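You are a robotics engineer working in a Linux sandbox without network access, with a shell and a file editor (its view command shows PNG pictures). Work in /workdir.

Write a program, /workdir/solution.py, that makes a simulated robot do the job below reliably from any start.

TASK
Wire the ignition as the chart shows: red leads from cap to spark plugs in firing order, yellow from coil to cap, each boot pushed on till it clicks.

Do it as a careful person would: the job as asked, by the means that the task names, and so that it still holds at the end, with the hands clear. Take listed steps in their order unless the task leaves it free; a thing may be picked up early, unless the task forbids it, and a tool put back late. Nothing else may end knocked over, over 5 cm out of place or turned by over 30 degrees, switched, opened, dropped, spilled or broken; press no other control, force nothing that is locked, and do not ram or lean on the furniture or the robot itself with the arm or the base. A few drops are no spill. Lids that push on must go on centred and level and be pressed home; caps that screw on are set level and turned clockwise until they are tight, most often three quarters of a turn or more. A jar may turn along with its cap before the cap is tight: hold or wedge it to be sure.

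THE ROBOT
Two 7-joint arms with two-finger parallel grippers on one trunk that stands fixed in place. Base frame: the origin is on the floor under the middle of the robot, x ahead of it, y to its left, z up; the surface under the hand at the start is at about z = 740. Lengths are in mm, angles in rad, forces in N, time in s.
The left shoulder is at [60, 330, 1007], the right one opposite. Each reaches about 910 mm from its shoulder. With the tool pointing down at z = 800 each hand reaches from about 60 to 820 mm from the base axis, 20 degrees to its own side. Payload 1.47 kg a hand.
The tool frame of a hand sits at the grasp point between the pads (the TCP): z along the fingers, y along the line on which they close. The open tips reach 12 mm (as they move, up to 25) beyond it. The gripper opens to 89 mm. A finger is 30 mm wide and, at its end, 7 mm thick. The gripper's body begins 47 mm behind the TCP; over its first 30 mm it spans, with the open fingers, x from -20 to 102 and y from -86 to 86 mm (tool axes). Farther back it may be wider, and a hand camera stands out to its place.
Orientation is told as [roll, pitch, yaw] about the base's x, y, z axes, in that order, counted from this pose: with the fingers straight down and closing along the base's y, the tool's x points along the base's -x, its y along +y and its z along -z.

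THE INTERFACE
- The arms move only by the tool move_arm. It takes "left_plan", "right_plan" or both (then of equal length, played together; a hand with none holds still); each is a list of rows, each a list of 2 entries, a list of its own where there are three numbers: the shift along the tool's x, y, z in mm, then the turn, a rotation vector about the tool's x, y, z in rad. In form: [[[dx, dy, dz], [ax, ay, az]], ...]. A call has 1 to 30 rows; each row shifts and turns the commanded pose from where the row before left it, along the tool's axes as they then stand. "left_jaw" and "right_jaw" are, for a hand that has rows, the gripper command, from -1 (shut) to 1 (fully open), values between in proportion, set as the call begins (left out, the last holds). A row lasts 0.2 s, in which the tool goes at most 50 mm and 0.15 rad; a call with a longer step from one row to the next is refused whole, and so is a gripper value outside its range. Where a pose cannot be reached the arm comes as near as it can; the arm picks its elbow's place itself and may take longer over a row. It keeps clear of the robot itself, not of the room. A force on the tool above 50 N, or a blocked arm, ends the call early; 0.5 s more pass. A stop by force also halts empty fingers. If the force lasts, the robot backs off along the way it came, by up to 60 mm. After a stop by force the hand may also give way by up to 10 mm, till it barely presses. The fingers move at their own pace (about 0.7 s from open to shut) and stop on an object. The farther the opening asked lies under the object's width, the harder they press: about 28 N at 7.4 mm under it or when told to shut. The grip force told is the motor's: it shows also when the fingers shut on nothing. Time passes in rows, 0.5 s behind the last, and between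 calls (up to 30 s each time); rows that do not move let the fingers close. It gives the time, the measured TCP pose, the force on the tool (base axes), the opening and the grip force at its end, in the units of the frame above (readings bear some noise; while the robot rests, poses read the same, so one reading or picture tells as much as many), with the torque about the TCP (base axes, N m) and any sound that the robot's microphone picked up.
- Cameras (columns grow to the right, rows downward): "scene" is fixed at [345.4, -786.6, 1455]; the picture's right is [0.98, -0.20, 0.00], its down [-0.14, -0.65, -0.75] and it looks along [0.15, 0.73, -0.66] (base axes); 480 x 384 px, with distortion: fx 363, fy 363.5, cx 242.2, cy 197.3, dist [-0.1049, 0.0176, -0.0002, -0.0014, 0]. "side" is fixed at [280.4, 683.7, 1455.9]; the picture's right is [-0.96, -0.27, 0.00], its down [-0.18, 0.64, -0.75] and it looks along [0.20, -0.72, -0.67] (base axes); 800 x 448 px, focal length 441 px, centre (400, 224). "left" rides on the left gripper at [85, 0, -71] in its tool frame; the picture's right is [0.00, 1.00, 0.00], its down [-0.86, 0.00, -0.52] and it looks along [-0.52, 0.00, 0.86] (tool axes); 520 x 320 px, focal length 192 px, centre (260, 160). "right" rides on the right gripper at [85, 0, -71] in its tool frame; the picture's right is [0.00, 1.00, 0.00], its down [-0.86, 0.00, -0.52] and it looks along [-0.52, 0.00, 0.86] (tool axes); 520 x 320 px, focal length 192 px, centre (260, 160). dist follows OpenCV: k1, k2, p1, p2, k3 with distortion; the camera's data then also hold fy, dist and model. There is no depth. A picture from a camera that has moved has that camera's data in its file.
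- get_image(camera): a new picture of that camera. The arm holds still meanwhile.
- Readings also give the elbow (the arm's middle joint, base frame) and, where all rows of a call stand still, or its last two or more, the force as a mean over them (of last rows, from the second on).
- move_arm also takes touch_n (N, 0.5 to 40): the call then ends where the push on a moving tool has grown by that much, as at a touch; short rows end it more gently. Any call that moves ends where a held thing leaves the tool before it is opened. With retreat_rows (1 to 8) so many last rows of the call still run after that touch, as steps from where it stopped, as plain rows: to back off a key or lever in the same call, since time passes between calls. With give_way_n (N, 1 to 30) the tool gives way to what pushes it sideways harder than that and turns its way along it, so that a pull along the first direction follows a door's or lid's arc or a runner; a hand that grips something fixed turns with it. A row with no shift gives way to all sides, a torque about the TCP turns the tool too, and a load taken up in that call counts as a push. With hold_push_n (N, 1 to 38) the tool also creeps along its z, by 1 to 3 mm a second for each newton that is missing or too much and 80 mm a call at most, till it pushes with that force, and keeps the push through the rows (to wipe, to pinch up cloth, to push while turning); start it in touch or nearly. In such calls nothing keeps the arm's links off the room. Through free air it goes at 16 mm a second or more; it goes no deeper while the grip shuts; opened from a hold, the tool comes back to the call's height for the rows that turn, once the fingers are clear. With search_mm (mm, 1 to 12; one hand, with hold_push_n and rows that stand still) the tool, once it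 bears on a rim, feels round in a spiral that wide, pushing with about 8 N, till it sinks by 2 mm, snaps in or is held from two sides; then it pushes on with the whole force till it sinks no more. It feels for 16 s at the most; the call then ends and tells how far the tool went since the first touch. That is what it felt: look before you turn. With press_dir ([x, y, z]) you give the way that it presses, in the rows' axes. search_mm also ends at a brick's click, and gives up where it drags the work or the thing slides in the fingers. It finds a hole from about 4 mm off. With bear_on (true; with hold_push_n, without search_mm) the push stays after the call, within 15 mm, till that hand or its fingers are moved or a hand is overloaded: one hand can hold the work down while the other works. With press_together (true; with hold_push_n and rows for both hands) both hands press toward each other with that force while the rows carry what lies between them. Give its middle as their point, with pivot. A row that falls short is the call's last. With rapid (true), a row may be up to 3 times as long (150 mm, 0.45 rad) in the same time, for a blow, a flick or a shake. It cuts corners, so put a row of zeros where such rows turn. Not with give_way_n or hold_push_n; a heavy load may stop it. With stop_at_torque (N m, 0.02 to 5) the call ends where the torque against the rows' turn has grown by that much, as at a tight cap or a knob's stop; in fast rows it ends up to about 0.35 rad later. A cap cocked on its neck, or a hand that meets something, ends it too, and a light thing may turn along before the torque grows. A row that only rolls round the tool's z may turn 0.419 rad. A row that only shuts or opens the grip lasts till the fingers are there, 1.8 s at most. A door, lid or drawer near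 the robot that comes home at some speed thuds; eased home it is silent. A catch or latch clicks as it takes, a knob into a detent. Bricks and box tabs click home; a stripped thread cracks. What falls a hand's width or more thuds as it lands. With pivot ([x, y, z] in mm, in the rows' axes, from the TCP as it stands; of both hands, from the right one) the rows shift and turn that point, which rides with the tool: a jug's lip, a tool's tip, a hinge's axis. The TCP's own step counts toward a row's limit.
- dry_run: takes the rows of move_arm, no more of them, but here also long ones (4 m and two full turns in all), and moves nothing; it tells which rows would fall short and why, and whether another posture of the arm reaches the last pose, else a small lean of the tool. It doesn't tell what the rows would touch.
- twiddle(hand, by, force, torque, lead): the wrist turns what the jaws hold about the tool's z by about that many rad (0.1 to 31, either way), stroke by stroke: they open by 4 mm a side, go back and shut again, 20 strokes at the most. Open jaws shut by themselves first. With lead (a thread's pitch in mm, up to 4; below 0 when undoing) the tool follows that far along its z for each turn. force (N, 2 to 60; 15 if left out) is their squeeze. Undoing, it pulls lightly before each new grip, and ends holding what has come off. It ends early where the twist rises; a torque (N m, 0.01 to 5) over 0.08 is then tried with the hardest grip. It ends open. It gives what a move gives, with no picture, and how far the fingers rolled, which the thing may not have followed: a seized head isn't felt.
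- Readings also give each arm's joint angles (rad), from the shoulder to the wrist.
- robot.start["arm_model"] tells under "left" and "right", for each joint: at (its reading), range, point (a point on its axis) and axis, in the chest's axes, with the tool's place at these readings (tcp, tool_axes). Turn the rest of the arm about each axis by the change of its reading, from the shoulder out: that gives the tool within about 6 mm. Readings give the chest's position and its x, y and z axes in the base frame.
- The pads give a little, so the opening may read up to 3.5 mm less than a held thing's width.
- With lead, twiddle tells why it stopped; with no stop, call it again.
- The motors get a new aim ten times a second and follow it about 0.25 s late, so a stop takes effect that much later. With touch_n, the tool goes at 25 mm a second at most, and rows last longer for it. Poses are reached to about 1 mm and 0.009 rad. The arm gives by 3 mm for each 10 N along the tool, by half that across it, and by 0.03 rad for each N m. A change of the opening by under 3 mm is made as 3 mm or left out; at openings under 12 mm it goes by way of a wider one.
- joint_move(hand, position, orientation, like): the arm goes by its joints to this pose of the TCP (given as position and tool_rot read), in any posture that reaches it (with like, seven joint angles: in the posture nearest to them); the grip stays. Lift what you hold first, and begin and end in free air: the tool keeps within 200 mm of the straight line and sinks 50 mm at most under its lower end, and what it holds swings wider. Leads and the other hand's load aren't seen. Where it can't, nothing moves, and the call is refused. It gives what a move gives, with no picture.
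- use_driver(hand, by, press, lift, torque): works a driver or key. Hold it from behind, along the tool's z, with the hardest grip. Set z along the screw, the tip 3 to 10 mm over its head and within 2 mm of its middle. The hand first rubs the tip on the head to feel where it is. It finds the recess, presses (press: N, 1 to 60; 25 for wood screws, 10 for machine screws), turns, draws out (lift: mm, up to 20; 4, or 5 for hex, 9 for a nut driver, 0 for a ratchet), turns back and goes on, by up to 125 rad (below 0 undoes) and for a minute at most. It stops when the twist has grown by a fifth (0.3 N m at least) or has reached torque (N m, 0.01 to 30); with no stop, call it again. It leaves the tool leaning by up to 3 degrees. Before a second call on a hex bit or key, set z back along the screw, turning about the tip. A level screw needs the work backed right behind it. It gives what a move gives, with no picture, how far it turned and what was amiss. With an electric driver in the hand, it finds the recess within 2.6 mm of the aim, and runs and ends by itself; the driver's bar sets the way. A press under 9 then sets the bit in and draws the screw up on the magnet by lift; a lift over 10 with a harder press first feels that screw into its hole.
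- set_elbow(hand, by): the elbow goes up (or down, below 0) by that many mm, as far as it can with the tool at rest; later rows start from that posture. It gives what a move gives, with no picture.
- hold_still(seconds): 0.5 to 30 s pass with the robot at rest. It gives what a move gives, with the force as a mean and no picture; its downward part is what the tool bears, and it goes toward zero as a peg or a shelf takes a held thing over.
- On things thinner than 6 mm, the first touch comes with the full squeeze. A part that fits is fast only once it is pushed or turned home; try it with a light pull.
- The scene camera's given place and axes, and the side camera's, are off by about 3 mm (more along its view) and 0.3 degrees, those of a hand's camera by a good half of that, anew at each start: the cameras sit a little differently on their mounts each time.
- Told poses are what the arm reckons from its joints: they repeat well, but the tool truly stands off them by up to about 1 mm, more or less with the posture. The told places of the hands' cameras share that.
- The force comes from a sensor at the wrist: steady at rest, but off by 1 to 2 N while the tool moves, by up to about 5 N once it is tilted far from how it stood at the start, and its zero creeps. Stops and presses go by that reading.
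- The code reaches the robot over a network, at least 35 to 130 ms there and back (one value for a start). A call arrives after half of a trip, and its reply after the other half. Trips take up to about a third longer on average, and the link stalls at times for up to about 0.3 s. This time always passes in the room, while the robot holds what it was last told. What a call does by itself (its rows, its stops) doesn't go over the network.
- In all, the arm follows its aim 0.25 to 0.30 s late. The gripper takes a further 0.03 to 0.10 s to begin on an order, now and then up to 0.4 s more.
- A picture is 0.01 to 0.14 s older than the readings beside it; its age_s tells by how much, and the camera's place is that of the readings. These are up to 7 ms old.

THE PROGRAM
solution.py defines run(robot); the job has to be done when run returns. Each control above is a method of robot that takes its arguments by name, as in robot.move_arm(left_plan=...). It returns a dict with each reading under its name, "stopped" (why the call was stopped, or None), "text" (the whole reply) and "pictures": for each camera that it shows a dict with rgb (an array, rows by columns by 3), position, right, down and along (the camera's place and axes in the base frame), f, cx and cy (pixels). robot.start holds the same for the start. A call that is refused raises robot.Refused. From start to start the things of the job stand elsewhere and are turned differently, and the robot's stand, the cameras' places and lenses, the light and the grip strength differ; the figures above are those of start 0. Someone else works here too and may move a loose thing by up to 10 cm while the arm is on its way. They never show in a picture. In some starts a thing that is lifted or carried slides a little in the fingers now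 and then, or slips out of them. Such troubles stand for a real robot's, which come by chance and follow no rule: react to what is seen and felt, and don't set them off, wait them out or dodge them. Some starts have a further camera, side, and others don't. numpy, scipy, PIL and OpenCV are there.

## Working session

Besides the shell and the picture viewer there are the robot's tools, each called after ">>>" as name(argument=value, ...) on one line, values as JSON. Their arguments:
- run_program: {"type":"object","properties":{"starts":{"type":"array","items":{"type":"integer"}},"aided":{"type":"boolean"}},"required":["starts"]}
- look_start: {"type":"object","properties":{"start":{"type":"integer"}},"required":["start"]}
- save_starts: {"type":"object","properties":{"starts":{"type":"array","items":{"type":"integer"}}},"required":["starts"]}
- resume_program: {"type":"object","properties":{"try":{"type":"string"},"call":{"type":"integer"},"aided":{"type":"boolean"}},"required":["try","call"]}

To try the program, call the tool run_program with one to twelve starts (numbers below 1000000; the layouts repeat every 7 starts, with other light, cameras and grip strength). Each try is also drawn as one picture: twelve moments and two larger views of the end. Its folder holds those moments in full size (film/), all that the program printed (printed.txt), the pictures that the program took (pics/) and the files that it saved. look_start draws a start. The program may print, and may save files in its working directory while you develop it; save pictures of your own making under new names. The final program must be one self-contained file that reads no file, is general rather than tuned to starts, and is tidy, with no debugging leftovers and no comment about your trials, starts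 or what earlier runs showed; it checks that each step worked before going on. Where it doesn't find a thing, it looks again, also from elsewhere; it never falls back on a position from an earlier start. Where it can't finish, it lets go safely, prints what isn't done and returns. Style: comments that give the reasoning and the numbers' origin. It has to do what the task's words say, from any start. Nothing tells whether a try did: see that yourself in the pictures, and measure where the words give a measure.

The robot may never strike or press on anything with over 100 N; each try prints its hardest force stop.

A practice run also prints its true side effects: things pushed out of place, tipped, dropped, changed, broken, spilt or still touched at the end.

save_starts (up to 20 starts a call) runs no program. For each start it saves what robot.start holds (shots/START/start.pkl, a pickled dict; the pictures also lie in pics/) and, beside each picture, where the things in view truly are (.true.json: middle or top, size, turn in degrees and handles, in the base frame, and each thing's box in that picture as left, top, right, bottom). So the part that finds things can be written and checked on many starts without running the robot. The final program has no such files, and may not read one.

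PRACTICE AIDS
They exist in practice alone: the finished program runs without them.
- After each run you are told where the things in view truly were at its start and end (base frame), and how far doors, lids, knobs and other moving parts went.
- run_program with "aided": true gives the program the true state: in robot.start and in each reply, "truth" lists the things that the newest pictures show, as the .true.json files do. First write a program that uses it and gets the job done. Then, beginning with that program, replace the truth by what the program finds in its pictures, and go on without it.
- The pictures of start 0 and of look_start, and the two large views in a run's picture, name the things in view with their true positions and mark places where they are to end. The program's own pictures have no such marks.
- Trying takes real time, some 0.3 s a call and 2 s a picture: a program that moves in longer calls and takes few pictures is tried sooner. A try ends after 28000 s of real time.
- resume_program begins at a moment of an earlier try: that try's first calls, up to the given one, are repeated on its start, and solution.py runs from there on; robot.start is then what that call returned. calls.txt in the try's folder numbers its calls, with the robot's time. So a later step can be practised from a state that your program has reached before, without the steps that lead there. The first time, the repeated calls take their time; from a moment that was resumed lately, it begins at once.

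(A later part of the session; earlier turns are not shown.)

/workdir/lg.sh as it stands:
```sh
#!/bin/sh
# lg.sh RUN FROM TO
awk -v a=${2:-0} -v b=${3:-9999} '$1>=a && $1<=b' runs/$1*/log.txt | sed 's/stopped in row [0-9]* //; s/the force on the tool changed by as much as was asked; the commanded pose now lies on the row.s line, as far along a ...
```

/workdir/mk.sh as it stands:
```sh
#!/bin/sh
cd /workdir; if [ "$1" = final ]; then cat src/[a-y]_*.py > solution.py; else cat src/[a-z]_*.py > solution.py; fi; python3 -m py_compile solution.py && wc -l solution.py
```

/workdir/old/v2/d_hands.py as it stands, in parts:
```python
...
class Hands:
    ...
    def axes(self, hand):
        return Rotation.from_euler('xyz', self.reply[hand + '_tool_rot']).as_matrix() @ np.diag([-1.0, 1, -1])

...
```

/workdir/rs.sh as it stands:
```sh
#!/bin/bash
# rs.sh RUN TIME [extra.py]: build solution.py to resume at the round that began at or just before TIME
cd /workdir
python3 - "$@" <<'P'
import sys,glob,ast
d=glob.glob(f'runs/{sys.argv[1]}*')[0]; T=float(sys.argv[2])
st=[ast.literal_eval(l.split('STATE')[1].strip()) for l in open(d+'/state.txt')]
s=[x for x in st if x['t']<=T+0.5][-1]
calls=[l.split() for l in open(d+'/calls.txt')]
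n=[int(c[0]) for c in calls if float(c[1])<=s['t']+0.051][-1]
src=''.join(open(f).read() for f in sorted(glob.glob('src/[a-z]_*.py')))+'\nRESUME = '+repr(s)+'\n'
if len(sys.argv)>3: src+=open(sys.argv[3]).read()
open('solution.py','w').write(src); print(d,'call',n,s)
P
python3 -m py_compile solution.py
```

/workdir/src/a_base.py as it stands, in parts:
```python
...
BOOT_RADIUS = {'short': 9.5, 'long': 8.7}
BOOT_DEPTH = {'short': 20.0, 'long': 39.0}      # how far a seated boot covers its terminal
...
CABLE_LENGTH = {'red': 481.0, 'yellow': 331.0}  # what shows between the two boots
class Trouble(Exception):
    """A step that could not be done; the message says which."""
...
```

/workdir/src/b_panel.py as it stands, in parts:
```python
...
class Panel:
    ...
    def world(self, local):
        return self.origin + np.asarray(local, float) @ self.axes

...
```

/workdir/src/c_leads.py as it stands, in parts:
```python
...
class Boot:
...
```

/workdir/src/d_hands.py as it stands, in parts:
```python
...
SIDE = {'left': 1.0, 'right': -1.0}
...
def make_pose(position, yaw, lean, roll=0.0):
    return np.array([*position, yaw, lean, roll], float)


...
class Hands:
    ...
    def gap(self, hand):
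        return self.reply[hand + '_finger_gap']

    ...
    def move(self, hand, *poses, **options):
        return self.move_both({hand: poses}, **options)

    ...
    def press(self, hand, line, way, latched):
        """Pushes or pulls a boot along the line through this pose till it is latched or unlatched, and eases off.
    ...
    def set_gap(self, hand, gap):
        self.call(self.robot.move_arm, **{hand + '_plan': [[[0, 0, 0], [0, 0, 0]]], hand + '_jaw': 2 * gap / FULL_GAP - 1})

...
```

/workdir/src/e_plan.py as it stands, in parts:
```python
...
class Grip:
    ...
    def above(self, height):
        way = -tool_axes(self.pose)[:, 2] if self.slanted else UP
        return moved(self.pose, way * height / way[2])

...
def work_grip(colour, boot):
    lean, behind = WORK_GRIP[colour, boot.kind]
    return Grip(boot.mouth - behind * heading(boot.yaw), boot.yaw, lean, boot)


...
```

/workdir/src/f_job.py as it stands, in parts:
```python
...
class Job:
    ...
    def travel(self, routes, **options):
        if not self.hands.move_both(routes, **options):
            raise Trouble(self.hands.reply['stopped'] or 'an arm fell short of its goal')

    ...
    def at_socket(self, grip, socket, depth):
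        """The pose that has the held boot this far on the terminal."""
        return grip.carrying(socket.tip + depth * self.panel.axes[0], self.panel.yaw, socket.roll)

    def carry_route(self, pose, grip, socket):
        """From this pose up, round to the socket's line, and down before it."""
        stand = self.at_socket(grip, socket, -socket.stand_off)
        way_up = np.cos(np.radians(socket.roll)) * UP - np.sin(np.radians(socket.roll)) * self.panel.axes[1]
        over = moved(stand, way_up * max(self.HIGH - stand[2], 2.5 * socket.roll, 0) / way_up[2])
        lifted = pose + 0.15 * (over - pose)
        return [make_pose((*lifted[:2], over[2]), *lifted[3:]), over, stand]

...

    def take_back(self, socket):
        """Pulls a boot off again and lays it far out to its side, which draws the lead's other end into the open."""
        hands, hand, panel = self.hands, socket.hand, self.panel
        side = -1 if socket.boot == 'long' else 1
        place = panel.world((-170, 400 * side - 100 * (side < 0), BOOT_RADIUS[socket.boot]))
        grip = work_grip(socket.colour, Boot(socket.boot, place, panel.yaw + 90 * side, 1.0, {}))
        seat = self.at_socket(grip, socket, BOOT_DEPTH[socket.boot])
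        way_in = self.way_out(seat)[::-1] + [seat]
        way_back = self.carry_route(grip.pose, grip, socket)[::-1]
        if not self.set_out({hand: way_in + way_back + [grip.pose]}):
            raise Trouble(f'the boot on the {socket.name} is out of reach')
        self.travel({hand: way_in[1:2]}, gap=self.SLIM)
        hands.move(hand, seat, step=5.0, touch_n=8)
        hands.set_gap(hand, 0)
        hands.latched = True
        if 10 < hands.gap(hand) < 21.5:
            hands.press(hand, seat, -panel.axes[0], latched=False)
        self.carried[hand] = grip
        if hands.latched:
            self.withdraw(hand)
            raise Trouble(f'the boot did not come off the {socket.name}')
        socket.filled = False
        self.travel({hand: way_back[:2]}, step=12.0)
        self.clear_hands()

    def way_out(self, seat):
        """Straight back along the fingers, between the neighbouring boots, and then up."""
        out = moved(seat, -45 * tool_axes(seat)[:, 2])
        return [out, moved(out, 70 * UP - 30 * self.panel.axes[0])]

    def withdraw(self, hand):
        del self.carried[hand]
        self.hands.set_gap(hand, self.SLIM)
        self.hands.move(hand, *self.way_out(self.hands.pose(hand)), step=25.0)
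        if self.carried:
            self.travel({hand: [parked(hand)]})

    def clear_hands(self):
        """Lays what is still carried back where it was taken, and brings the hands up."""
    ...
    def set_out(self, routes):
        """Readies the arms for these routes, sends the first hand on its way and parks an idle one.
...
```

```bash
cd /workdir && cat src/c_leads.py
```

```text
# ---------------------------------------------------------------------------------- the leads

@dataclass(eq=False)
class Boot:
    kind: str
    middle: np.ndarray      # of its axis
    yaw: float              # the way its mouth points
    fit: float              # how well its outline shows, about 0.5 when it lies in the open
    cable: dict             # how much of each colour comes out of its cone, 0 to 1

    @property
    def mouth(self):
        return self.middle + heading(self.yaw) * BOOT_LENGTH[self.kind] / 2

    @property
    def rear(self):
        return 2 * self.middle - self.mouth

    def covers(self, points, margin=2.0):
        offset = points - self.middle
        return ((abs(offset @ heading(self.yaw)) < BOOT_LENGTH[self.kind] / 2 + margin)
                & (abs(offset @ heading(self.yaw + 90)) < BOOT_RADIUS[self.kind] + margin))


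@dataclass(eq=False)
class Lead:
    colour: str
    boots: list             # two, or one where the other is hidden or seated
    path: np.ndarray        # points along the cable, from the first boot on
    cost: float             # how poorly the pictures bear it out
    anchor: Socket = None   # where its other boot is seated


def find_table(views):
    """The table's front, right and left edge: where its colour ends, going out from the middle."""
    xs, ys = np.arange(200, 540, 2.0), np.arange(-800, 800, 2.0)
    points = grid(xs, ys, [TABLE_Z]).reshape(len(xs), len(ys), 3)
    plain = np.zeros(points.shape[:2], bool)
    for view in views:
        red, green, blue = np.moveaxis(view.at(view.rgb, points), -1, 0)
        plain |= view.sees(points) & (green > 0.6) & (abs(red - green) < 0.15 * green) & (abs(blue - green) < 0.15 * green)

    def reach(share, start, way):
        while 0 <= start + 8 * way < len(share) and share[start + way:start + 8 * way:way].max() > 0.3:
            start += way
        return start

    front = reach(plain[:, abs(ys) < 500].mean(1), len(xs) - 1, -1)
    across = plain[front:].mean(0)
    # The sides have a wooden trim, which is kept out.
    return xs[front], ys[reach(across, len(ys) // 2, -1)] + 24, ys[reach(across, len(ys) // 2, 1)] - 24


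class Scene:
    """What one or two pictures show of the table, with the panel and its seated boots masked out."""

    STEP = 8.0              # of a cable's trace

    def __init__(self, views, panel, sockets, table):
        self.views, self.table = views, table
        self.far = panel.world([Panel.SOLIDS[0, 0, 0], 0, 0])[0] + 120.0
        corners = np.array(list(itertools.product((0, 1), repeat=3)))
        for view in views:
            red, green, blue = cv2.split(blur(view.rgb, 0.5))
            rows, columns = np.indices(red.shape)
            seen = view.shows(columns, rows).astype(np.float32)
            for low, high in panel.solids(sockets):
                points = panel.world(low + corners * (high - low))
                if np.all((points - view.position) @ view.axes[2] > 10):
                    outline = cv2.convexHull(np.stack(view.project(points), -1).astype(np.float32))
                    cv2.fillConvexPoly(seen, np.round(outline).astype(np.int32), 0.0)
            # Colour ratios hold in shadow too. They are 0.5 on a cable; blur thins them to 0.26.
            reddish = (red - green - 0.35 * np.maximum(green - blue, 0)) / (red + green + 0.1)
            yellowish = (green - blue) / (green + blue + 0.1)
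            view.maps = cv2.merge([np.clip(reddish / 0.26, 0, 1), np.clip(yellowish / 0.26, 0, 1),
                                   np.minimum(red, 0.9), seen])

    def on_table(self, points):
        front, right, left = self.table
        return (points[..., 0] > front - 2) & (points[..., 1] > right) & (points[..., 1] < left)

    def sample(self, points):
        """How red, yellow and dark the points are (0 to 1), and whether any picture shows them."""
        values = np.array([view.at(view.maps, points) for view in self.views])
        weights = (values[..., 3] > 0.99) * self.on_table(points)
        seen = weights.any(0)
        mean = (values * weights[..., None]).sum(0) / np.maximum(weights.sum(0), 1)[..., None]
        # Rubber has 0.3 of the table's brightness, the deepest shadow under the panel 0.55.
        dark = np.clip((0.68 - mean[..., 2]) / 0.3, 0, 1) * seen
        return {'red': mean[..., 0], 'yellow': mean[..., 1], 'dark': dark, 'seen': seen}

    def shows_empty(self, socket, inward):
        """Whether the pictures show no cable where it would leave a boot on this socket."""
        stub = socket.tip + np.outer(BOOT_DEPTH[socket.boot] - BOOT_LENGTH[socket.boot] - np.array([6, 10, 14]), inward)
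        shown = [view.at(view.maps, stub)[:, int(socket.colour == 'yellow')].mean() for view in self.views if view.sees(stub).all()]
        return max(shown, default=1.0) < 0.25

    def outline_fit(self, kind, middles, yaws):
        """For many poses of a boot: the mean step in brightness across its outline."""
        half, r = BOOT_LENGTH[kind] / 2, BOOT_RADIUS[kind]
        flank = np.linspace(CONE + 1 - half, half - 3, 6)
        # Along, across, how high the edge stands out (either way, on top only), normal (2), weight.
        marks = np.array([(s, side * r, 0, 0, 0, side, 0.5 / 12) for s in flank for side in (1, -1)]
                         + [(half, t * r, r * np.sqrt(1 - t * t), 0, 1, 0, 0.25 / 3) for t in (-0.6, 0, 0.6)]
                         + [(CONE / 2 - half, side * 7, -2, 0, -0.5, side * 0.87, 0.06) for side in (1, -1)]
                         + [(-half, 0, 0, CABLE_RADIUS, -1, 0, 0.13)])
        axis = heading(yaws)[:, None]
        total, count = 0.0, 0.0
        for view in self.views:
            sight = (middles - view.position)[:, None]
            off = 1.3 * np.linalg.norm(sight, axis=-1, keepdims=True) / view.f + 0.5
            slant = np.tan(np.arcsin(0.99 * np.sum(axis * unit(sight), -1, keepdims=True)))
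            across = unit(np.cross(sight, axis))
            along = marks[:, :1] + marks[:, 2:3] * abs(slant) + marks[:, 3:4] * slant
            edge = middles[:, None] + along * axis + marks[:, 1:2] * across
            normal = marks[:, 4:5] * axis + marks[:, 5:6] * across
            inner, outer = view.at(view.maps, edge - off * normal), view.at(view.maps, edge + off * normal)
            step = outer[..., 2] - inner[..., 2] - np.maximum(inner[..., 2] - 0.55, 0)
            # Near things count for more; a hidden part of the outline counts as a faint one.
            weight = (np.minimum(inner[..., 3], outer[..., 3]) > 0.99) / off[..., 0] ** 2
            total, count = total + weight * step, count + weight
        return ((total + 1e-4 * 0.15) / (count + 1e-4)) @ marks[:, 6]

    def fit_boot(self, kind, middle, yaw, reach=14.0):
        """The boot that fits best near this pose, by searches on ever finer grids."""
        middle = np.array([middle[0], middle[1], TABLE_Z + BOOT_RADIUS[kind]])
        for along, across, turn in ((reach, 6.0, 12.0), (3.0, 2.0, 4.5), (1.0, 0.7, 1.5)):
            steps = grid(np.linspace(-along, along, 11), np.linspace(-across, across, 5), np.linspace(-turn, turn, 5))
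            middles = middle + steps[:, :1] * heading(yaw) + steps[:, 1:2] * heading(yaw + 90)
            fits = self.outline_fit(kind, middles, yaw + steps[:, 2])
            best = np.argmax(fits)
            middle, yaw = middles[best], wrap(yaw + steps[best, 2])
        stub = middle - heading(yaw + np.array([-5.0, 0, 5]))[:, None] * (BOOT_LENGTH[kind] / 2 + np.array([[6], [10], [14]]))
        shown = self.sample(stub - 2 * UP)
        cable = {colour: float(np.where(shown['seen'], shown[colour], 0.3).mean(1).max()) for colour in CABLE_LENGTH}
        return Boot(kind, middle, float(yaw), float(fits[best]), cable)

    def boot_candidates(self):
        """For each dark patch of a boot's size, its fits as either kind and either way round."""
        xs, ys = np.arange(self.table[0] - 10, self.far, 2.0), np.arange(self.table[1], self.table[2], 2.0)
        dark = self.sample(grid(xs, ys, [TABLE_Z + 9.0]))['dark'].reshape(len(xs), len(ys)).astype(np.float32)
        offsets = grid(np.arange(-26, 27, 2.0), np.arange(-26, 27, 2.0), [0.0]).reshape(27, 27, 3)
        yaws, responses = np.arange(0, 180, 10.0), []
        for yaw in yaws:
            along, across = abs(offsets @ heading(yaw)), abs(offsets @ heading(yaw + 90))
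            core, flanks = (along < 18) & (across < 7), (along < 18) & (across > 11) & (across < 17)
            responses.append(cv2.filter2D(dark, -1, (core / core.sum() - 0.6 * flanks / flanks.sum()).astype(np.float32)))
        strength = np.max(responses, axis=0)
        found = []
        while strength.max() > 0.3 and len(found) < 20:
            i, j = np.unravel_index(np.argmax(strength), strength.shape)
            yaw = yaws[np.argmax([response[i, j] for response in responses])]
            fits = [self.fit_boot(kind, (xs[i], ys[j]), yaw + turn) for kind in BOOT_LENGTH for turn in (0, 180)]
            best = max(fits, key=lambda boot: boot.fit)
            cv2.circle(strength, (int(j), int(i)), 4, 0.0, -1)
            ends = [(int((p[1] - ys[0]) / 2), int((p[0] - xs[0]) / 2)) for p in (best.rear, best.mouth)]
            cv2.line(strength, *ends, 0.0, 11)
            found.append(sorted(fits, key=lambda boot: -boot.fit))
        distinct = []
        for fits in sorted(found, key=lambda fits: -fits[0].fit):
            if fits[0].fit > 0.2 and not any(other[0].covers(fits[0].middle) for other in distinct):
                distinct.append(fits)
        return distinct

    def trace(self, boot, colour):
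        """Beam search along the cable. Gives, step by step, the places, yaws, costs and parents."""
        turns = np.array([-24.0, -14, -7, -2.5, 0, 2.5, 7, 14, 24])
        other = 'yellow' if colour == 'red' else 'red'
        start = grid([-2.0, 0, 2], [-10.0, 0, 10])
        place = boot.rear + start[:, :1] * heading(boot.yaw + 90)
        place[:, 2] = TABLE_Z + 5.0
        beams = [(place, boot.yaw + 180 + start[:, 1], np.zeros(len(start)), None)]
        for _ in range(int(CABLE_LENGTH[colour] / self.STEP) + 6):
            place, yaw, cost, _ = beams[-1]
            parent = np.repeat(np.arange(len(yaw)), len(turns))
            turn = np.tile(turns, len(yaw))
            yaw = yaw[parent] + turn
            place = place[parent] + self.STEP * heading(yaw)
            shown = self.sample(place)
            # Where something may lie over the cable, its absence costs less.
            covered = np.where(shown['seen'], np.maximum(shown[other], shown['dark']), 1.0)
            cost = cost[parent] + (1 - shown[colour]) * (1.5 - 1.15 * covered) + (turn / 22.0) ** 2
            order = np.argsort(cost)
            cells = np.round(np.column_stack([place[order, :2] / 2.5, yaw[order] / 7.0])).astype(np.int64)
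            _, first = np.unique(cells @ [1 << 40, 1 << 20, 1], return_index=True)
            keep = order[np.sort(first)[:300]]
            beams.append((place[keep], yaw[keep], cost[keep], parent[keep]))
        return beams

    @staticmethod
    def path_of(beams, step, index):
        path = []
        for place, _, _, parent in beams[step::-1]:
            path.append(place[index])
            index = None if parent is None else parent[index]
        return np.array(path[::-1])

    def join(self, beams, boot, colour):
        """The cost and path of the best trace that runs into this boot's cone at the cable's length."""
        best = (np.inf, 0, 0)
        for step in range(len(beams) - 14, len(beams)):
            place, yaw, cost, _ = beams[step]
            left = boot.rear - place
            along, across = left @ heading(boot.yaw), left @ heading(boot.yaw + 90)
            length = step * self.STEP + along
            total = (cost + (across / 4) ** 2 + (wrap(yaw - boot.yaw) / 25) ** 2 + (along / 10) ** 2
                     + ((length - CABLE_LENGTH[colour]) / 12) ** 2)
            best = min(best, (total.min(), step, np.argmin(total)))
        return best[0], self.path_of(beams, *best[1:])

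    def find_leads(self, loose, former=()):
        """Pairs the boots into at most loose[colour] whole leads; other boots come with a tail only,
        and once for each kind that they may be.

        Crossings are settled by the cable's stiffness and known length, and by the pairs that the
        former survey found."""
        patches = self.boot_candidates()
        ends = []                                           # (patch, boot, colour, doubt, beams)
        for k, fits in enumerate(patches):
            for boot, colour in itertools.product(fits, CABLE_LENGTH):
                doubt = 30 * (fits[0].fit - boot.fit) + 30 * max(0.35 - boot.fit, 0) + 4 * (1 - boot.cable[colour])
                if boot.cable[colour] > 0.25 and doubt < 8 and (colour == 'red' or boot.kind == 'short'):
                    ends.append((k, boot, colour, doubt, self.trace(boot, colour)))

        pairs = []
        for (k, a, colour, doubt_a, beams), (n, b, colour_b, doubt_b, _) in itertools.permutations(ends, 2):
            if k != n and colour == colour_b and (colour == 'yellow' or a.kind != b.kind):
                cost, path = self.join(beams, b, colour)
                known = any(len(lead.boots) == 2 and all(min(np.linalg.norm(boot.middle - old.middle) for old in lead.boots) < 20
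                                                         for boot in (a, b)) for lead in former)
                cost += doubt_a + doubt_b - 8 * known
                if cost < 35:
                    pairs.append(({k, n}, Lead(colour, [a, b], path, cost)))
        pairs = sorted(pairs, key=lambda pair: pair[1].cost)[:40]

        def best_set(first, used, counts):
            best = (0.0, [])
            for i, (pair, lead) in enumerate(pairs[first:], first):
                if counts[lead.colour] > 0 and not pair & used:
                    cost, rest = best_set(i + 1, used | pair, {**counts, lead.colour: counts[lead.colour] - 1})
                    best = min(best, (cost + lead.cost - 35, [i] + rest))
            return best

        chosen = best_set(0, set(), loose)[1]
        leads, used = [pairs[i][1] for i in chosen], set().union(*(pairs[i][0] for i in chosen))
        for k, boot, colour, doubt, beams in sorted(ends, key=lambda end: end[3]):
            step = int(CABLE_LENGTH[colour] / self.STEP)
            if not used & {k, (k, boot.kind)} and doubt < 4 and boot.cable[colour] > 0.5:
                used.add((k, boot.kind))
                leads.append(Lead(colour, [boot], self.path_of(beams, step, 0), doubt + beams[step][2][0]))
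        return leads
```

```bash
cd /workdir && cat src/e_plan.py src/z_dev.py exp12.py; tail -45 runs/022_start21/calls.txt | cut -c1-220; ls runs/022_start21 runs/022_start21/film runs/022_start21/pics
```

```text
# ---------------------------------------------------------------------------------- planning

@dataclass(eq=False)
class Grip:
    spot: np.ndarray        # the point of the lead that comes between the pads
    yaw: float
    lean: float
    boot: Boot = None       # None for a grip on the cable
    slanted: bool = False   # come in along the fingers, not from straight above

    @cached_property
    def pose(self):
        """The fingers' lowest corner (at lean 0, their end) stands at the spot, just off the table.
        On the thin cable it has to be right on the table to get under its middle."""
        a = np.radians(self.lean)
        ahead = TIP_Z * np.sin(a) - TIP_HALF * np.cos(a) * (self.lean > 0)
        height = TIP_Z * np.cos(a) + TIP_HALF * np.sin(a) + (1.5 if self.boot else 0.0)
        return make_pose((*(self.spot - ahead * heading(self.yaw))[:2], TABLE_Z + height), self.yaw, self.lean)

    def above(self, height):
        way = -tool_axes(self.pose)[:, 2] if self.slanted else UP
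        return moved(self.pose, way * height / way[2])

    @property
    def opening(self):
        return OPEN if self.boot else OPEN_FOR_CABLE

    @property
    def lookout(self):
        return looking_at(self.spot, self.yaw, 270.0, np.clip(self.lean - 15.0, 0.0, 25.0))

    @property
    def route(self):
        return [self.lookout, self.above(100.0 - 50 * self.slanted), self.pose]

    @property
    def footprint(self):
        """Where the open fingers come within 15 mm of the table, low enough to land on a lead."""
        a, half = np.radians(self.lean), self.opening / 2 + 6
        back, front = (14 * np.tan(a), min(2 * TIP_HALF * np.cos(a), 14 / np.tan(a))) if self.lean else (TIP_HALF, TIP_HALF)
        places = grid(np.linspace(-back - 20 * self.slanted, front, 7), np.linspace(-half, half, 8))
        return self.spot + places[:, :1] * heading(self.yaw) + places[:, 1:] * heading(self.yaw + 90)

    @property
    def mouth(self):
        """The held boot's mouth in the tool's frame. The fingers centre it, and lift it by 0.7 mm as they shut."""
        ahead = (self.boot.mouth - self.pose[:3]) @ heading(self.yaw)
        return (ahead * heading(self.yaw) + (self.boot.middle[2] + 0.7 - self.pose[2]) * UP) @ tool_axes(self.pose)

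    def carrying(self, place, yaw, roll=0.0):
        """The pose that has the held boot level, with its mouth at this place."""
        pose = make_pose(place, yaw, self.lean, roll)
        return moved(pose, -tool_axes(pose) @ self.mouth)


class Hook(Grip):
    """No hold at all: the fingers reach in under the terminals, come down behind a cable and rake it out."""

    @property
    def route(self):
        return [moved(self.pose, height * UP - back * heading(self.yaw)) for back, height in ((80, 120), (80, 12), (0, 12), (0, 0))]


# How a boot is held for pushing on: the lean, and how far behind the mouth the fingers' corner is.
# The pads stay behind the part that takes the terminal, and the lean keeps the camera off the panel.
# With the yellow lead it is less: the two hands then clear each other, and the knuckles the red cables.
WORK_GRIP = {('red', 'short'): (30.0, 38.0), ('red', 'long'): (30.0, 43.0), ('yellow', 'short'): (15.0, 49.0)}


def work_grip(colour, boot):
    lean, behind = WORK_GRIP[colour, boot.kind]
    return Grip(boot.mouth - behind * heading(boot.yaw), boot.yaw, lean, boot)


@dataclass(eq=False)
class Berth:
    """Where a boot is to lie until its turn: its middle, and the way its cable leaves it."""
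    name: tuple
    place: np.ndarray
    way: float

    def miss(self, point):
        """How far a point is off: the way of the cable, and to either side."""
        return (point - self.place) @ heading(self.way), abs((point - self.place) @ heading(self.way + 90))


class Planner:
    """Knows from one survey what is in the way, where the leads should wait, and how to get them there.

    Finished red leads hang in loops between the cap and the last plug. So the loose ones wait side by
    side in lanes that run through under those loops, with a boot showing on either side. From there a
    short boot goes straight to the cap and hardly stirs the rest. The yellow lead waits aslant to the left.
    """

    # In the panel's frame. The last lane leaves room for the hand's 62 mm half width before the terminals.
    LAST_LANE, SHORT_Y, LONG_Y = -90.0, 100.0, -440.0
    YELLOW_WAITING = (-212.0, 465.0, 0.0), (-20.0, 165.0, 0.0)
    YELLOW_READY = (-170.0, 430.0, 0.0), (-212.0, 60.0, 0.0)        # where the right hand reaches its near end
    # For the free boot of a lead that has its other one on the cap: in its reach, behind the lanes in use.
    FREE_END = (-85.0, -405.0, 0.0), 112.0
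    BEYOND_COIL = 265.0     # from here on a boot can be gripped however far back it lies

    def __init__(self, scene, leads, panel, sockets):
        """The leads come in the order of their lanes, from front to back."""
        self.leads, self.panel, self.table = leads, panel, scene.table
        self.solid = panel.world(np.vstack([
            grid(*[np.linspace(a, b, int((b - a) / 12) + 2) for a, b in zip(low, high)]) for low, high in panel.solids(sockets)]))
        # Colour that belongs to no loose lead is the loop of a finished one; rubber may be a missed boot.
        spots = grid(np.arange(self.table[0] + 12, scene.far, 4.0), np.arange(self.table[1], self.table[2], 4.0), [TABLE_Z + 5])
        shown = scene.sample(spots)
        loops = spots[(np.maximum(shown['red'], shown['yellow']) > 0.45) | (shown['dark'] > 0.9)]
        for lead in leads:
            loops = loops[cKDTree(self.body(lead)[:, :2]).query(loops[:, :2])[0] > 10]
        loops = np.vstack([loops, np.full(3, 1e4)])         # a point far off, so that no search is empty
        self.loops = cKDTree(loops[:, :2])
        self.others = {lead: cKDTree(np.vstack([self.body(other) for other in leads if other is not lead] + [loops])[:, :2])
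                       for lead in leads}
        self.berths = dict(self.assign_berths(all(socket.filled for socket in sockets if socket.colour == 'red')))

    @staticmethod
    def body(lead):
        """Points that outline a lead on the table."""
        marks = grid(np.linspace(-0.42, 0.45, 9), [-6.0, 0.0, 6.0])
        return np.vstack([lead.path] + [boot.middle + marks[:, :1] * BOOT_LENGTH[boot.kind] * heading(boot.yaw)
                                        + marks[:, 1:] * heading(boot.yaw + 90) for boot in lead.boots])

    def assign_berths(self, reds_done):
        panel = self.panel
        first = panel.local(np.array([self.table[0] + 42, panel.origin[1], TABLE_Z]))[0]
        lanes = enumerate(np.linspace(first, self.LAST_LANE, 4))
        for lead in self.leads:
            if lead.anchor is not None:
                place, way = self.FREE_END
                yield lead.boots[0], Berth((lead.colour, 'free end'), panel.world(place), panel.yaw + way)
                continue
            if lead.colour == 'red':
                lane, x = next(lanes)
                left, right = panel.world([(x, self.SHORT_Y, 0), (x, self.LONG_Y, 0)])
            else:
                lane, (left, right) = 'yellow', panel.world(self.YELLOW_READY if reds_done else self.YELLOW_WAITING)
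            for boot in lead.boots:
                is_left = boot.kind == 'short' if lead.colour == 'red' else boot.middle[1] > lead.path[:, 1].mean()
                here, there = (left, right) if is_left else (right, left)
                yield boot, Berth((lane, 'left' if is_left else 'right'), here, float(yaw_of(there - here)))

    def hits_panel(self, poses, margin=5.0):
        for pose in between([poses[0]] + list(poses), 20.0, 10.0):
            local = (self.solid[np.linalg.norm(self.solid - pose[:3], axis=1) < 330] - pose[:3]) @ tool_axes(pose)
            if np.any(np.all((local[:, None] > HAND_BOXES[:, 0] - margin) & (local[:, None] < HAND_BOXES[:, 1] + margin), -1)):
                return True
        return False

    def is_free(self, grip, lead):
        room = self.others[lead].query(grip.footprint[:, :2])[0].min()
        return room > CABLE_RADIUS + 2 and grip.spot[0] > self.table[0] + 5 and not self.hits_panel(grip.route)

    def is_behind_lanes(self, point):
        return self.panel.local(point)[0] > self.LAST_LANE + 15

    def lies_well(self, lead, boot):
        """Whether a boot is near its berth, off the table's edge, and could be taken for pushing on."""
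        inward, across = self.berths[boot].miss(boot.middle)
        return abs(inward) < 40 and across < 50 and boot.middle[0] > self.table[0] + 28 and self.is_free(work_grip(lead.colour, boot), lead)

    def chores(self, tries):
        """The boots that should be moved, each with its lead: lane by lane, but those last that have
        had their share of drags. tries counts the drags by the berths' names."""
        found = []
        for rank, lead in enumerate(self.leads):
            for boot in lead.boots:
                berth, well = self.berths[boot], self.lies_well(lead, boot)
                inward, across = berth.miss(boot.middle)
                if not well or inward > 25 or across > 11:
                    # A boot well off its lane goes before the pull on the other end, which might draw it
                    # under the terminals. A short one is in most danger of that.
                    urge = (across > 25) * (1 + (boot.kind == 'short' and lead.colour == 'red' and self.is_behind_lanes(boot.middle)))
                    found.append(((tries[berth.name] // (1 if well else 4), rank, -urge, -inward), lead, boot))
        return [chore[1:] for chore in sorted(found, key=lambda chore: chore[0])]

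    def holds(self, lead, boot):
        """Grips to move this boot by: each with its distance from the boot along the lead, and the way
        in which the lead runs on from there."""
        def on_boot(held):
            for turn in (0, 180):
                yield Grip(held.middle + 4 * heading(held.yaw), wrap(held.yaw + turn), 0.0, held)
            yield Grip(held.middle - 5 * heading(held.yaw), held.yaw, 55.0, held)
            yield Grip(held.middle, wrap(held.yaw + 180), 55.0, held, True)

        for grip in on_boot(boot):
            yield grip, (boot.middle - grip.spot) @ heading(boot.yaw), boot.yaw + 180
        path = lead.path if boot is lead.boots[0] else lead.path[::-1]
        # A lone boot's trace is only sure near that boot.
        for i in range(4, len(path) - 4 if len(lead.boots) == 2 else 20, 2):
            distance, way = BOOT_LENGTH[boot.kind] / 2 + i * Scene.STEP, float(yaw_of(path[i + 2] - path[i - 2]))
            for turn in (0, 180):
                yield Grip(path[i], wrap(way + turn), 0.0), distance, way
            if self.is_behind_lanes(boot.middle) and self.is_behind_lanes(path[i]) and abs(heading(way) @ self.panel.axes[1]) > 0.7:
                # The fingers' slanting underside meets the cable 11 mm from their corner.
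                yield Hook(path[i] + 12 * self.panel.axes[0], self.panel.yaw, 58.0), distance, way
        for other in lead.boots:
            for grip in on_boot(other) if other is not boot else ():
                yield grip, CABLE_LENGTH[lead.colour] + BOOT_LENGTH[boot.kind] / 2 + np.linalg.norm(grip.spot - other.rear), other.yaw

    def drags(self, lead, boot, forced):
        """Ways to bring a boot toward its berth, the best first: (grip, poses).

        A rake is less exact than a grip, so it ranks like one that is 100 mm farther off. Forced moves
        are for a boot that nothing else helps; they may disturb the other leads."""
        for grip, distance, way in sorted(self.holds(lead, boot), key=lambda hold: max(hold[1], 20) + 100 * isinstance(hold[0], Hook)):
            if isinstance(grip, Hook):
                routes, margin = self.rake_routes(grip, lead, forced), 0.0      # a rake feels its way
            else:
                shift, turn = self.shove(grip, boot) if forced else self.lay(grip, distance, way, lead, boot)
                worth_it = max(np.linalg.norm(shift), abs(turn) * (distance < 100)) > 8 + distance / 20
                routes, margin = drag_routes(grip.pose, shift, turn) if worth_it and self.is_free(grip, lead) else [], 5.0
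            for route in routes:
                if not self.hits_panel(grip.route + route + [moved(route[-1], 140 * UP)], margin):
                    yield grip, route
                    break

    def lay(self, grip, distance, way, lead, boot):
        """The shift and turn that take the gripped part to its own place in the lane.

        The cable is stiff and the boots roll, so the lead follows much like a rod. But a long stretch
        that is pushed bows out to either side; the part then only goes sideways."""
        berth = self.berths[boot]
        shift = (berth.place + distance * heading(berth.way) - grip.spot) * [1, 1, 0]
        along = shift @ heading(berth.way)
        if lead.anchor is None and (distance if along < 0 else CABLE_LENGTH[lead.colour] + 50 - distance) > 130:
            shift -= along * heading(berth.way)
        return shift, float(np.clip(wrap(berth.way - way), -100, 100))

    def shove(self, grip, boot):
        """The shift that pushes a boot on along the panel: out from under it, or past a close neighbour."""
        side = np.sign(heading(boot.yaw) @ self.panel.axes[1])
        way_out = self.panel.local(boot.middle)[1] - (self.BEYOND_COIL if side > 0 else self.LONG_Y)
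        length = np.clip(-side * way_out, 0, 180 if self.is_behind_lanes(boot.middle) else 55)
        return np.array([min(self.LAST_LANE - self.panel.local(grip.spot)[0], 0), side * length, 0]) @ self.panel.axes, 0.0

    def rake_routes(self, hook, lead, forced):
        """The stroke out to the last lane, which stops short of other leads unless it is forced."""
        strokes = np.arange(10.0, self.panel.local(hook.spot)[0] - self.LAST_LANE - 8, 4.0)
        room = self.others[lead].query((hook.spot - np.outer(strokes + 12, self.panel.axes[0]))[:, :2])[0]
        strokes = strokes[forced | (np.minimum.accumulate(room) > 22)]
        # The hand's body lies low behind the fingers, where it would press on loops near their boots.
        under_hand = hook.spot + grid(np.arange(-70, 1, 10.0), np.arange(-60, 61, 10.0), [0]) @ self.panel.axes
        if len(strokes) < 4 or self.loops.query(under_hand[:, :2])[0].min() < 8:
            return []
        return [[moved(hook.pose, -strokes[-1] * self.panel.axes[0])]]


def drag_routes(pose, shift, turn):
    """From a grip up over the other boots (19 mm high) and down again: straight, or round the panel's corner."""
    end = moved(pose, shift, turn)
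    return [[moved(pose, 6 * UP), moved(pose, corner + 28 * UP, turn / 3), moved(end, 28 * UP), moved(end, 2 * UP)]
            for corner in (shift / 3, shift * ([1, 0, 0] if shift[0] < 0 else [0, 1, 0]))]


def in_lane_order(leads, former, panel):
    """The leads from front to back. While the same ones are loose they keep their former order, lest
    two be sent to one lane. A boot under the terminals counts 30 mm more: its lead is slow to move."""
    def depth(lead):
        ends = panel.local(lead.path[[0, -1]])
        return ends[:, 0].mean() + 30 * np.sum((ends[:, 0] > Planner.LAST_LANE + 15) & (abs(ends[:, 1] + 70) < 200))

    def change(old, new):
        return 1e3 * (old.colour != new.colour) + sum(
            np.sqrt(min(np.linalg.norm(boot.middle - other.middle) for other in old.boots)) for boot in new.boots)

    if leads and len(leads) == len(former) and {lead.anchor for lead in leads} == {lead.anchor for lead in former}:
        return [leads[k] for k in linear_sum_assignment([[change(old, new) for new in leads] for old in former])[1]]
    return sorted(leads, key=depth)


# ---- development hooks
import builtins, pickle, time
np.set_printoptions(precision=1, suppress=True, linewidth=160)
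RESUME = None
_st = open('state.txt', 'w'); _log = open('log.txt', 'w'); _n = [0]; _H = [None]
def print(*a):
    builtins.print('%4.0f' % (_H[0].reply['time_s'] if _H[0] else 0), *a, file=_log, flush=True)
    if str(a[0]).startswith(('Trying', 'Giving', 'Not done', 'All', 'A boot')): builtins.print(*a)
_call = Hands.call
def call(self, c, **k):
    _H[0] = self; ok = _call(self, c, **k)
    if 'like' in k: print('      joint_move', k['hand'], np.round(self.reply[k['hand'] + '_joint angles'], 2).tolist())
    r = self.reply
    if (r['stopped'] and 'as much as was asked' not in r['stopped']) or r.get('heard'): print('      stop', r['stopped'], r.get('heard'))
    return ok
Hands.call = call
_mb = Hands.move_both
def move_both(self, routes, *a, **k):
    ok = _mb(self, routes, *a, **k)
    for h, ps in routes.items():
        e = self.pose(h) - ps[-1]; e[3] = wrap(e[3])
        if (not self.reply['stopped'] and np.abs(e).max() > 3) or VERBOSE: print('      OFF', h, ps[-1], e, np.round(self.reply[h + '_joint angles'], 2).tolist(), self.reply[h + '_wrist_force'])
    return ok
VERBOSE = 0
Hands.move_both = move_both
def picture(self, hand):
    r = self.robot.get_image(camera=hand)
    if r.get('truth'):
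        T = [t for t in r['truth'] if 'boot' in t['name']]; p = self.pose(hand)
        if T and self.gap(hand) < 22:
            t = min(T, key=lambda t: np.linalg.norm(t['centre'] - p[:3])); d = t['centre'] - p[:3]
            print('      held', np.array([d @ heading(p[3]), d @ heading(p[3] + 90), d[2]]), 'tilt', t['tilt'])
    return r['pictures'][hand]
Hands.picture = picture
_survey = Job.survey
def survey(self):
    P = self.panel
    builtins.print('%4.0f' % self.hands.reply['time_s'], 'STATE', repr(dict(t=round(self.hands.reply['time_s'], 1), panel=[round(float(x), 2) for x in (*P.origin[:2], P.yaw, TABLE_Z, P.mark)], table=[float(x) for x in self.table],
        shift={h: round(float(x), 2) for h, x in self.hands.side_shift.items()}, filled=[s.filled for s in self.sockets], yaw={h: round(float(x)) for h, x in self.hands.yaw.items()},
        free={self.sockets.index(s): x.round().tolist() for s, x in self.free_end.items()})), file=_st, flush=True)
    former = self.leads; p = _survey(self); _n[0] += 1
    print('SURVEY', _n[0], ' | '.join(l.colour[0] + '%.0f ' % l.cost + ' '.join('%s(%.0f,%.0f,%.0f)' % (b.kind[0].upper(), *b.middle[:2], b.yaw) for b in l.boots) for l in self.leads))
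    return p
Job.survey = survey
_Scene = Scene.find_leads
def find_leads(self, loose, former=()):
    L = _Scene(self, loose, former)
    xs, ys = np.arange(680, 270, -1.4), np.arange(580, -660, -1.4)
    P = grid(xs, ys, [TABLE_Z + 6]).reshape(len(xs), len(ys), 3)
    w = [(v.sees(P) / np.linalg.norm(P - v.position, axis=-1) ** 30)[..., None] for v in self.views]
    im = sum(v.at(v.rgb, P) * b for v, b in zip(self.views, w)) / (sum(w) + 1e-200); im = np.clip(im[..., ::-1] * 160, 0, 255).astype('u1').copy()
    px = lambda p: (int((580 - p[1]) / 1.4), int((680 - p[0]) / 1.4))
    for i, l in enumerate(L):
        c = [(255, 0, 0), (0, 255, 0), (255, 255, 0), (255, 0, 255), (255, 255, 255), (0, 128, 255), (0, 0, 0)][i % 7]
        for p in l.path[::2]: cv2.circle(im, px(p), 1, c, -1)
        for b in l.boots: cv2.line(im, px(b.rear), px(b.mouth), c, 1); cv2.circle(im, px(b.mouth), 3 + 2 * (b.kind == 'long'), c, 1)
    cv2.putText(im, str(_n[0] + 1), (40, 30), 0, .8, (0, 0, 0), 2); cv2.imwrite('s%02d.jpg' % (_n[0] + 1), im)
    return L
Scene.find_leads = find_leads
_fp = Job.find_panel
def find_panel(self):
    if RESUME:
        _H[0] = self.hands
        self.panel = Panel(*RESUME['panel']); self.table = RESUME['table']; self.hands.side_shift = RESUME['shift']; self.hands.yaw = RESUME['yaw']
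        self.sockets = self.panel.sockets()
        for s, f in zip(self.sockets, RESUME['filled']): s.filled = f
        self.free_end = {self.sockets[k]: np.array(x) for k, x in RESUME['free'].items()}
        return
    _fp(self); print('panel', self.panel.origin, round(self.panel.yaw, 2), round(self.panel.mark, 1), self.table, self.hands.side_shift)
Job.find_panel = find_panel
_pf = Hands.posture_for
def posture_for(self, hand, route):
    t = time.process_time(); q = _pf(self, hand, route)
    if q is None: print('      no reach', hand, route[min(2, len(route) - 1)].round(), route[-1].round(), '%.2f' % (time.process_time() - t))
    return q
Hands.posture_for = posture_for
Job.MAX_ROUNDS = 8
_step = Hands.step
def step(self, hand, goal):
    ok = _step(self, hand, goal); print('         step', self.pose(hand), self.reply[hand + '_wrist_force']); return ok
Hands.step = step
388 606.7 s move_arm
389 607.7 s move_arm
390 609.1 s move_arm
391 612.4 s move_arm
392 612.4 s get_image
393 613.6 s move_arm
394 613.7 s get_image
395 613.8 s get_image
396 615.8 s joint_move
397 617.6 s move_arm
398 618.6 s move_arm
399 621.0 s move_arm
400 622.0 s move_arm
401 622.8 s move_arm
402 623.7 s move_arm
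403 624.5 s move_arm
404 625.3 s move_arm
405 626.1 s move_arm
406 628.7 s move_arm
407 633.0 s move_arm
408 634.3 s move_arm
409 635.3 s move_arm
410 636.7 s move_arm
411 639.9 s move_arm
412 640.0 s get_image
413 640.0 s get_image
414 641.8 s move_arm
415 641.9 s get_image
416 642.0 s get_image
417 643.8 s move_arm
418 643.9 s get_image
419 644.0 s get_image
420 645.7 s move_arm
421 645.8 s get_image
422 645.9 s get_image
423 647.3 s move_arm
424 647.3 s get_image
425 647.4 s get_image
426 649.4 s move_arm
427 649.4 s get_image
428 649.5 s get_image
429 651.6 s move_arm
430 651.7 s get_image
431 651.7 s get_image
432 654.7 s move_arm
runs/022_start21:
calls.txt
film
film.png
log.txt
pics
printed.txt
s01.jpg
s02.jpg
s03.jpg
s04.jpg
s05.jpg
s06.jpg
s07.jpg
s08.jpg
solution.py
state.txt

runs/022_start21/film:
00_547s.png
01_547s.png
02_576s.png
03_576s.png
04_576s.png
05_608s.png
06_608s.png
07_640s.png
08_640s.png
09_640s.png
10_655s.png
11_655s.png

runs/022_start21/pics:
441_left.json
441_left.png
443_left.json
443_left.png
444_right.json
444_right.png
462_left.json
462_left.png
463_right.json
463_right.png
465_left.json
465_left.png
466_right.json
466_right.png
468_left.json
468_left.png
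469_right.json
469_right.png
471_left.json
471_left.png
472_right.json
472_right.png
474_left.json
474_left.png
475_right.json
475_right.png
477_left.json
477_left.png
478_right.json
478_right.png
480_left.json
480_left.png
481_right.json
481_right.png
```

```bash
cd /workdir && python3 -c "
from PIL import Image
d='runs/022_start21/'
ims=[Image.open(d+'film/05_608s.png').convert('RGB'),Image.open(d+'film/07_640s.png').convert('RGB'),Image.open(d+'pics/443_left.png').convert('RGB'),Image.open(d+'pics/444_right.png').convert('RGB')]
W=Image.new('RGB',(1040,384+320))
W.paste(ims[0],(0,0));W.paste(ims[1],(520,0));W.paste(ims[2],(0,384));W.paste(ims[3],(520,384));W.save('v/a.png')"
```

```text
(no output)
```

View /workdir/v/a.png

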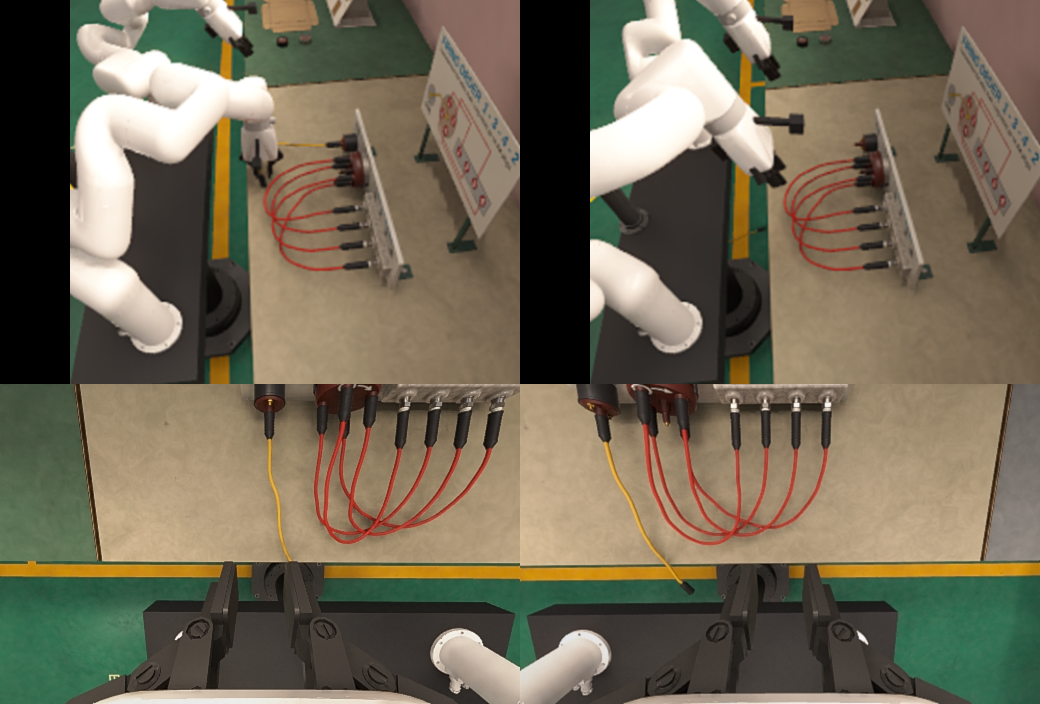

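```bash
cd /workdir && python3 - <<'P'
import re
p='src/f_job.py'; s=open(p).read()
old=s[s.index("    def take_back(self, socket):"):s.index("    def way_out(self, seat):")]
new='''    def take_back(self, socket):
        """Pulls a boot off again and lays it far out to its side, which draws the lead's other end into the open.
        That end may hang over the table's edge, so the lead is lifted by its whole length on the way."""
        hands, hand, panel = self.hands, socket.hand, self.panel
        place = panel.world((-150, 400 if hand == 'left' else -500, BOOT_RADIUS[socket.boot]))
        grip = work_grip(socket.colour, Boot(socket.boot, place, panel.yaw + 85 * SIDE[hand], 1.0, {}))
        seat = self.at_socket(grip, socket, BOOT_DEPTH[socket.boot])
        way_in = self.way_out(seat)[::-1] + [seat]
        _, over, stand = self.carry_route(grip.pose, grip, socket)
        high = grip.above(CABLE_LENGTH[socket.colour] + 10)
        way_back = [stand, over, make_pose((*over[:2], high[2]), *over[3:]), high, grip.above(20.0)]
        if not self.set_out({hand: way_in + way_back}):
            raise Trouble(f'the boot on the {socket.name} is out of reach')
        self.travel({hand: way_in[1:2]}, gap=self.SLIM)
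        hands.move(hand, seat, step=5.0, touch_n=8)
        hands.set_gap(hand, 0)
        hands.latched = True
        if 10 < hands.gap(hand) < 21.5:
            hands.press(hand, seat, -panel.axes[0], latched=False)
        self.carried[hand] = grip
        if hands.latched:
            self.withdraw(hand)
            raise Trouble(f'the boot did not come off the {socket.name}')
        socket.filled = False
        self.travel({hand: way_back[:2]}, step=12.0)
        self.travel({hand: way_back[2:]}, step=20.0)
        self.clear_hands()

'''
s=s.replace(old,new); open(p,'w').write(s)
P
./rs.sh 019_start21 613 exp12.py
```

```text
runs/019_start21 call 392 {'t': 612.1, 'panel': [559.54, 25.97, 0.18, 740.0, 22.26], 'table': [290.0, -638.0, 538.0], 'shift': {'left': -0.56, 'right': -0.11}, 'filled': [True, True, True, True, True, True, True, True, True, False], 'yaw': {'left': 0, 'right': 0}, 'free': {1: [488.0, -410.0, 749.0], 0: [488.0, -410.0, 749.0], 3: [414.0, -355.0, 749.0], 2: [414.0, -355.0, 749.0], 5: [373.0, -407.0, 749.0], 4: [373.0, -407.0, 749.0], 7: [321.0, -355.0, 749.0], 6: [321.0, -355.0, 749.0], 9: [342.0, 85.0, 750.0]}}
```

>>> resume_program(try="019_start21", call=392, aided=true)

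```text
start 21: the program ran to its end; ended at 705 s after 70 calls; force stops 0; side effects: none; picture: runs/023_start21/film.png
truly, at the start (base frame, mm): red plug lead middle [321.0, 55.0, 745.0]; short boot middle [326.0, 315.0, 750.0], turned 179.0 degrees; long boot middle [315.0, -214.0, 749.0], turned -1.0 degrees; red plug lead middle [376.0, -128.0, 745.0]; short boot middle [380.0, 132.0, 750.0], turned 179.0 degrees; long boot middle [372.0, -397.0, 749.0], turned -1.0 degrees; red plug lead middle [530.0, 45.0, 745.0]; short boot middle [528.0, 305.0, 750.0], turned 179.0 degrees; long boot middle [529.0, -225.0, 749.0], turned 0.0 degrees; red plug lead middle [489.0, -101.0, 745.0]; short boot middle [549.0, 151.0, 750.0], turned -29.0 degrees; long boot middle [432.0, -364.0, 749.0], turned 168.0 degrees; yellow coil lead middle [579.0, 119.0, 745.0]; short boot middle [613.0, 301.0, 750.0], turned -9.0 degrees; short boot middle [546.0, -63.0, 750.0], turned 167.0 degrees
truly, at the end (base frame, mm): red plug lead middle [432.0, -13.0, 798.0]; short boot middle [570.0, 41.0, 859.0], turned -73.0 degrees; long boot middle [557.0, -90.0, 802.0], turned -90.0 degrees; red plug lead middle [435.0, -92.0, 788.0]; short boot middle [570.0, -10.0, 838.0], turned -68.0 degrees; long boot middle [558.0, -202.0, 802.0], turned -91.0 degrees; red plug lead middle [441.0, -122.0, 771.0]; short boot middle [570.0, 11.0, 789.0], turned 91.0 degrees; long boot middle [558.0, -258.0, 802.0], turned 89.0 degrees; red plug lead middle [436.0, -33.0, 777.0]; short boot middle [570.0, 60.0, 810.0], turned -82.0 degrees; long boot middle [560.0, -146.0, 802.0], turned -90.0 degrees; yellow coil lead middle [466.0, 90.0, 807.0]; short boot middle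 [564.0, 155.0, 802.0], turned -89.0 degrees; short boot middle [558.0, 26.0, 823.0], turned -100.0 degrees
```

```bash
cd /workdir && ./lg.sh 023_start21 0 9999; ./mk.sh
```

```text
 614 SURVEY 1 
 616       joint_move left [1.51, -0.93, -0.51, 2.38, -0.76, 1.47, 1.18]
 623          step [543.3 155.1 822.8   0.1  15.3   0.1] [2.9, -3.6, -0.1]
 624          step [542.9 155.4 822.7  -0.1  15.5  -0.3] [8.5, -6.0, 0.1]
 624          step [539.7 155.7 823.   -0.   15.1  -0.4] [8.6, -7.4, 0.4]
 625       stop None pop
 625          step [532.2 155.8 821.    0.   14.5   0. ] [-0.6, -4.7, 2.7]
 626          step [532.3 155.9 821.2  -0.1  14.5   0. ] [-0.3, -3.0, 0.2]
 647 SURVEY 2 y6 S(320,70,-108) S(412,429,81)
 649       joint_move left [1.5, -0.92, -0.51, 2.38, -0.75, 1.46, 1.17]
 652 plug [('left', 'coil', ([412., 429., 750.]), 81), ('right', "cap's middle tower", ([320.,  70., 750.]), -108)]
 664       held [ 17.3   0.8 -19.2] tilt 90
 664       held [ 19.6   0.8 -19.5] tilt 90
 664    ahead [((40.6), (44.125), 13.3), ((40.5), (43.625), 13.7)]
 668       held [ 15.8  -0.3 -19.2] tilt 90
 668    later 42.875 13.3
 673    sunk [16.8 -0.8 -0.4 -0.2 -0.2  0. ] [1.8, -2.8, -2.3]
 674          step [541.4 154.8 821.2   0.2  14.9  -0.2] [-4.0, -2.5, -1.4]
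 675          step [541.7 155.  821.4  -0.3  14.6   0.1] [-8.4, -3.7, -1.7]
 676          step [543.  154.8 821.5   0.1  14.7  -0.1] [-13.6, -3.2, 0.3]
 676          step [543.3 154.6 821.4   0.1  14.6   0.1] [-16.3, -4.8, -0.8]
 677       stop None snap
 677          step [548.  154.8 821.6   0.2  15.5   0. ] [-12.1, -7.1, -1.9]
 678          step [547.8 154.9 821.5   0.2  15.8  -0.1] [0.1, -2.9, -2.8]
 678    push [23.2 -0.8 -0.2 -0.   0.8 -0.1] [0.1, -2.9, -2.8] True
 686       held [ 19.8   6.9 -17.5] tilt 91
 686    later 44.375 13.7
 691    sunk [13.7 -0.5 -1.  -0.1 -0.5  0.2] [1.8, 0.5, -2.7]
 692          step [532.4  18.4 840.4   0.2  14.7  22.6] [-3.1, -2.1, -2.6]
 692          step [532.3  18.7 840.2  -0.1  15.   22.6] [-8.6, -4.1, -1.6]
 693          step [533.4  18.4 840.7   0.2  14.4  22.4] [-12.9, -6.4, -1.2]
 694          step [534.7  18.7 840.4  -0.1  14.9  22.6] [-11.5, -5.2, -3.1]
 695       stop None snap
 695          step [538.   18.6 840.6   0.1  15.   22.8] [-15.0, -7.9, -1.3]
 696          step [537.9  18.5 840.6   0.2  15.3  22.6] [-0.4, -2.4, -3.0]
 696    push [18.9 -0.4 -0.8  0.   0.3 -0.1] [-0.4, -2.4, -3.0] True
 701 SURVEY 3 
1499 solution.py
```

```bash
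cd /workdir && sed -i 's/panel.yaw + 85 \* SIDE\[hand\]/panel.yaw + 90 * SIDE[hand]/' src/f_job.py && ./mk.sh
```

```text
1499 solution.py
```

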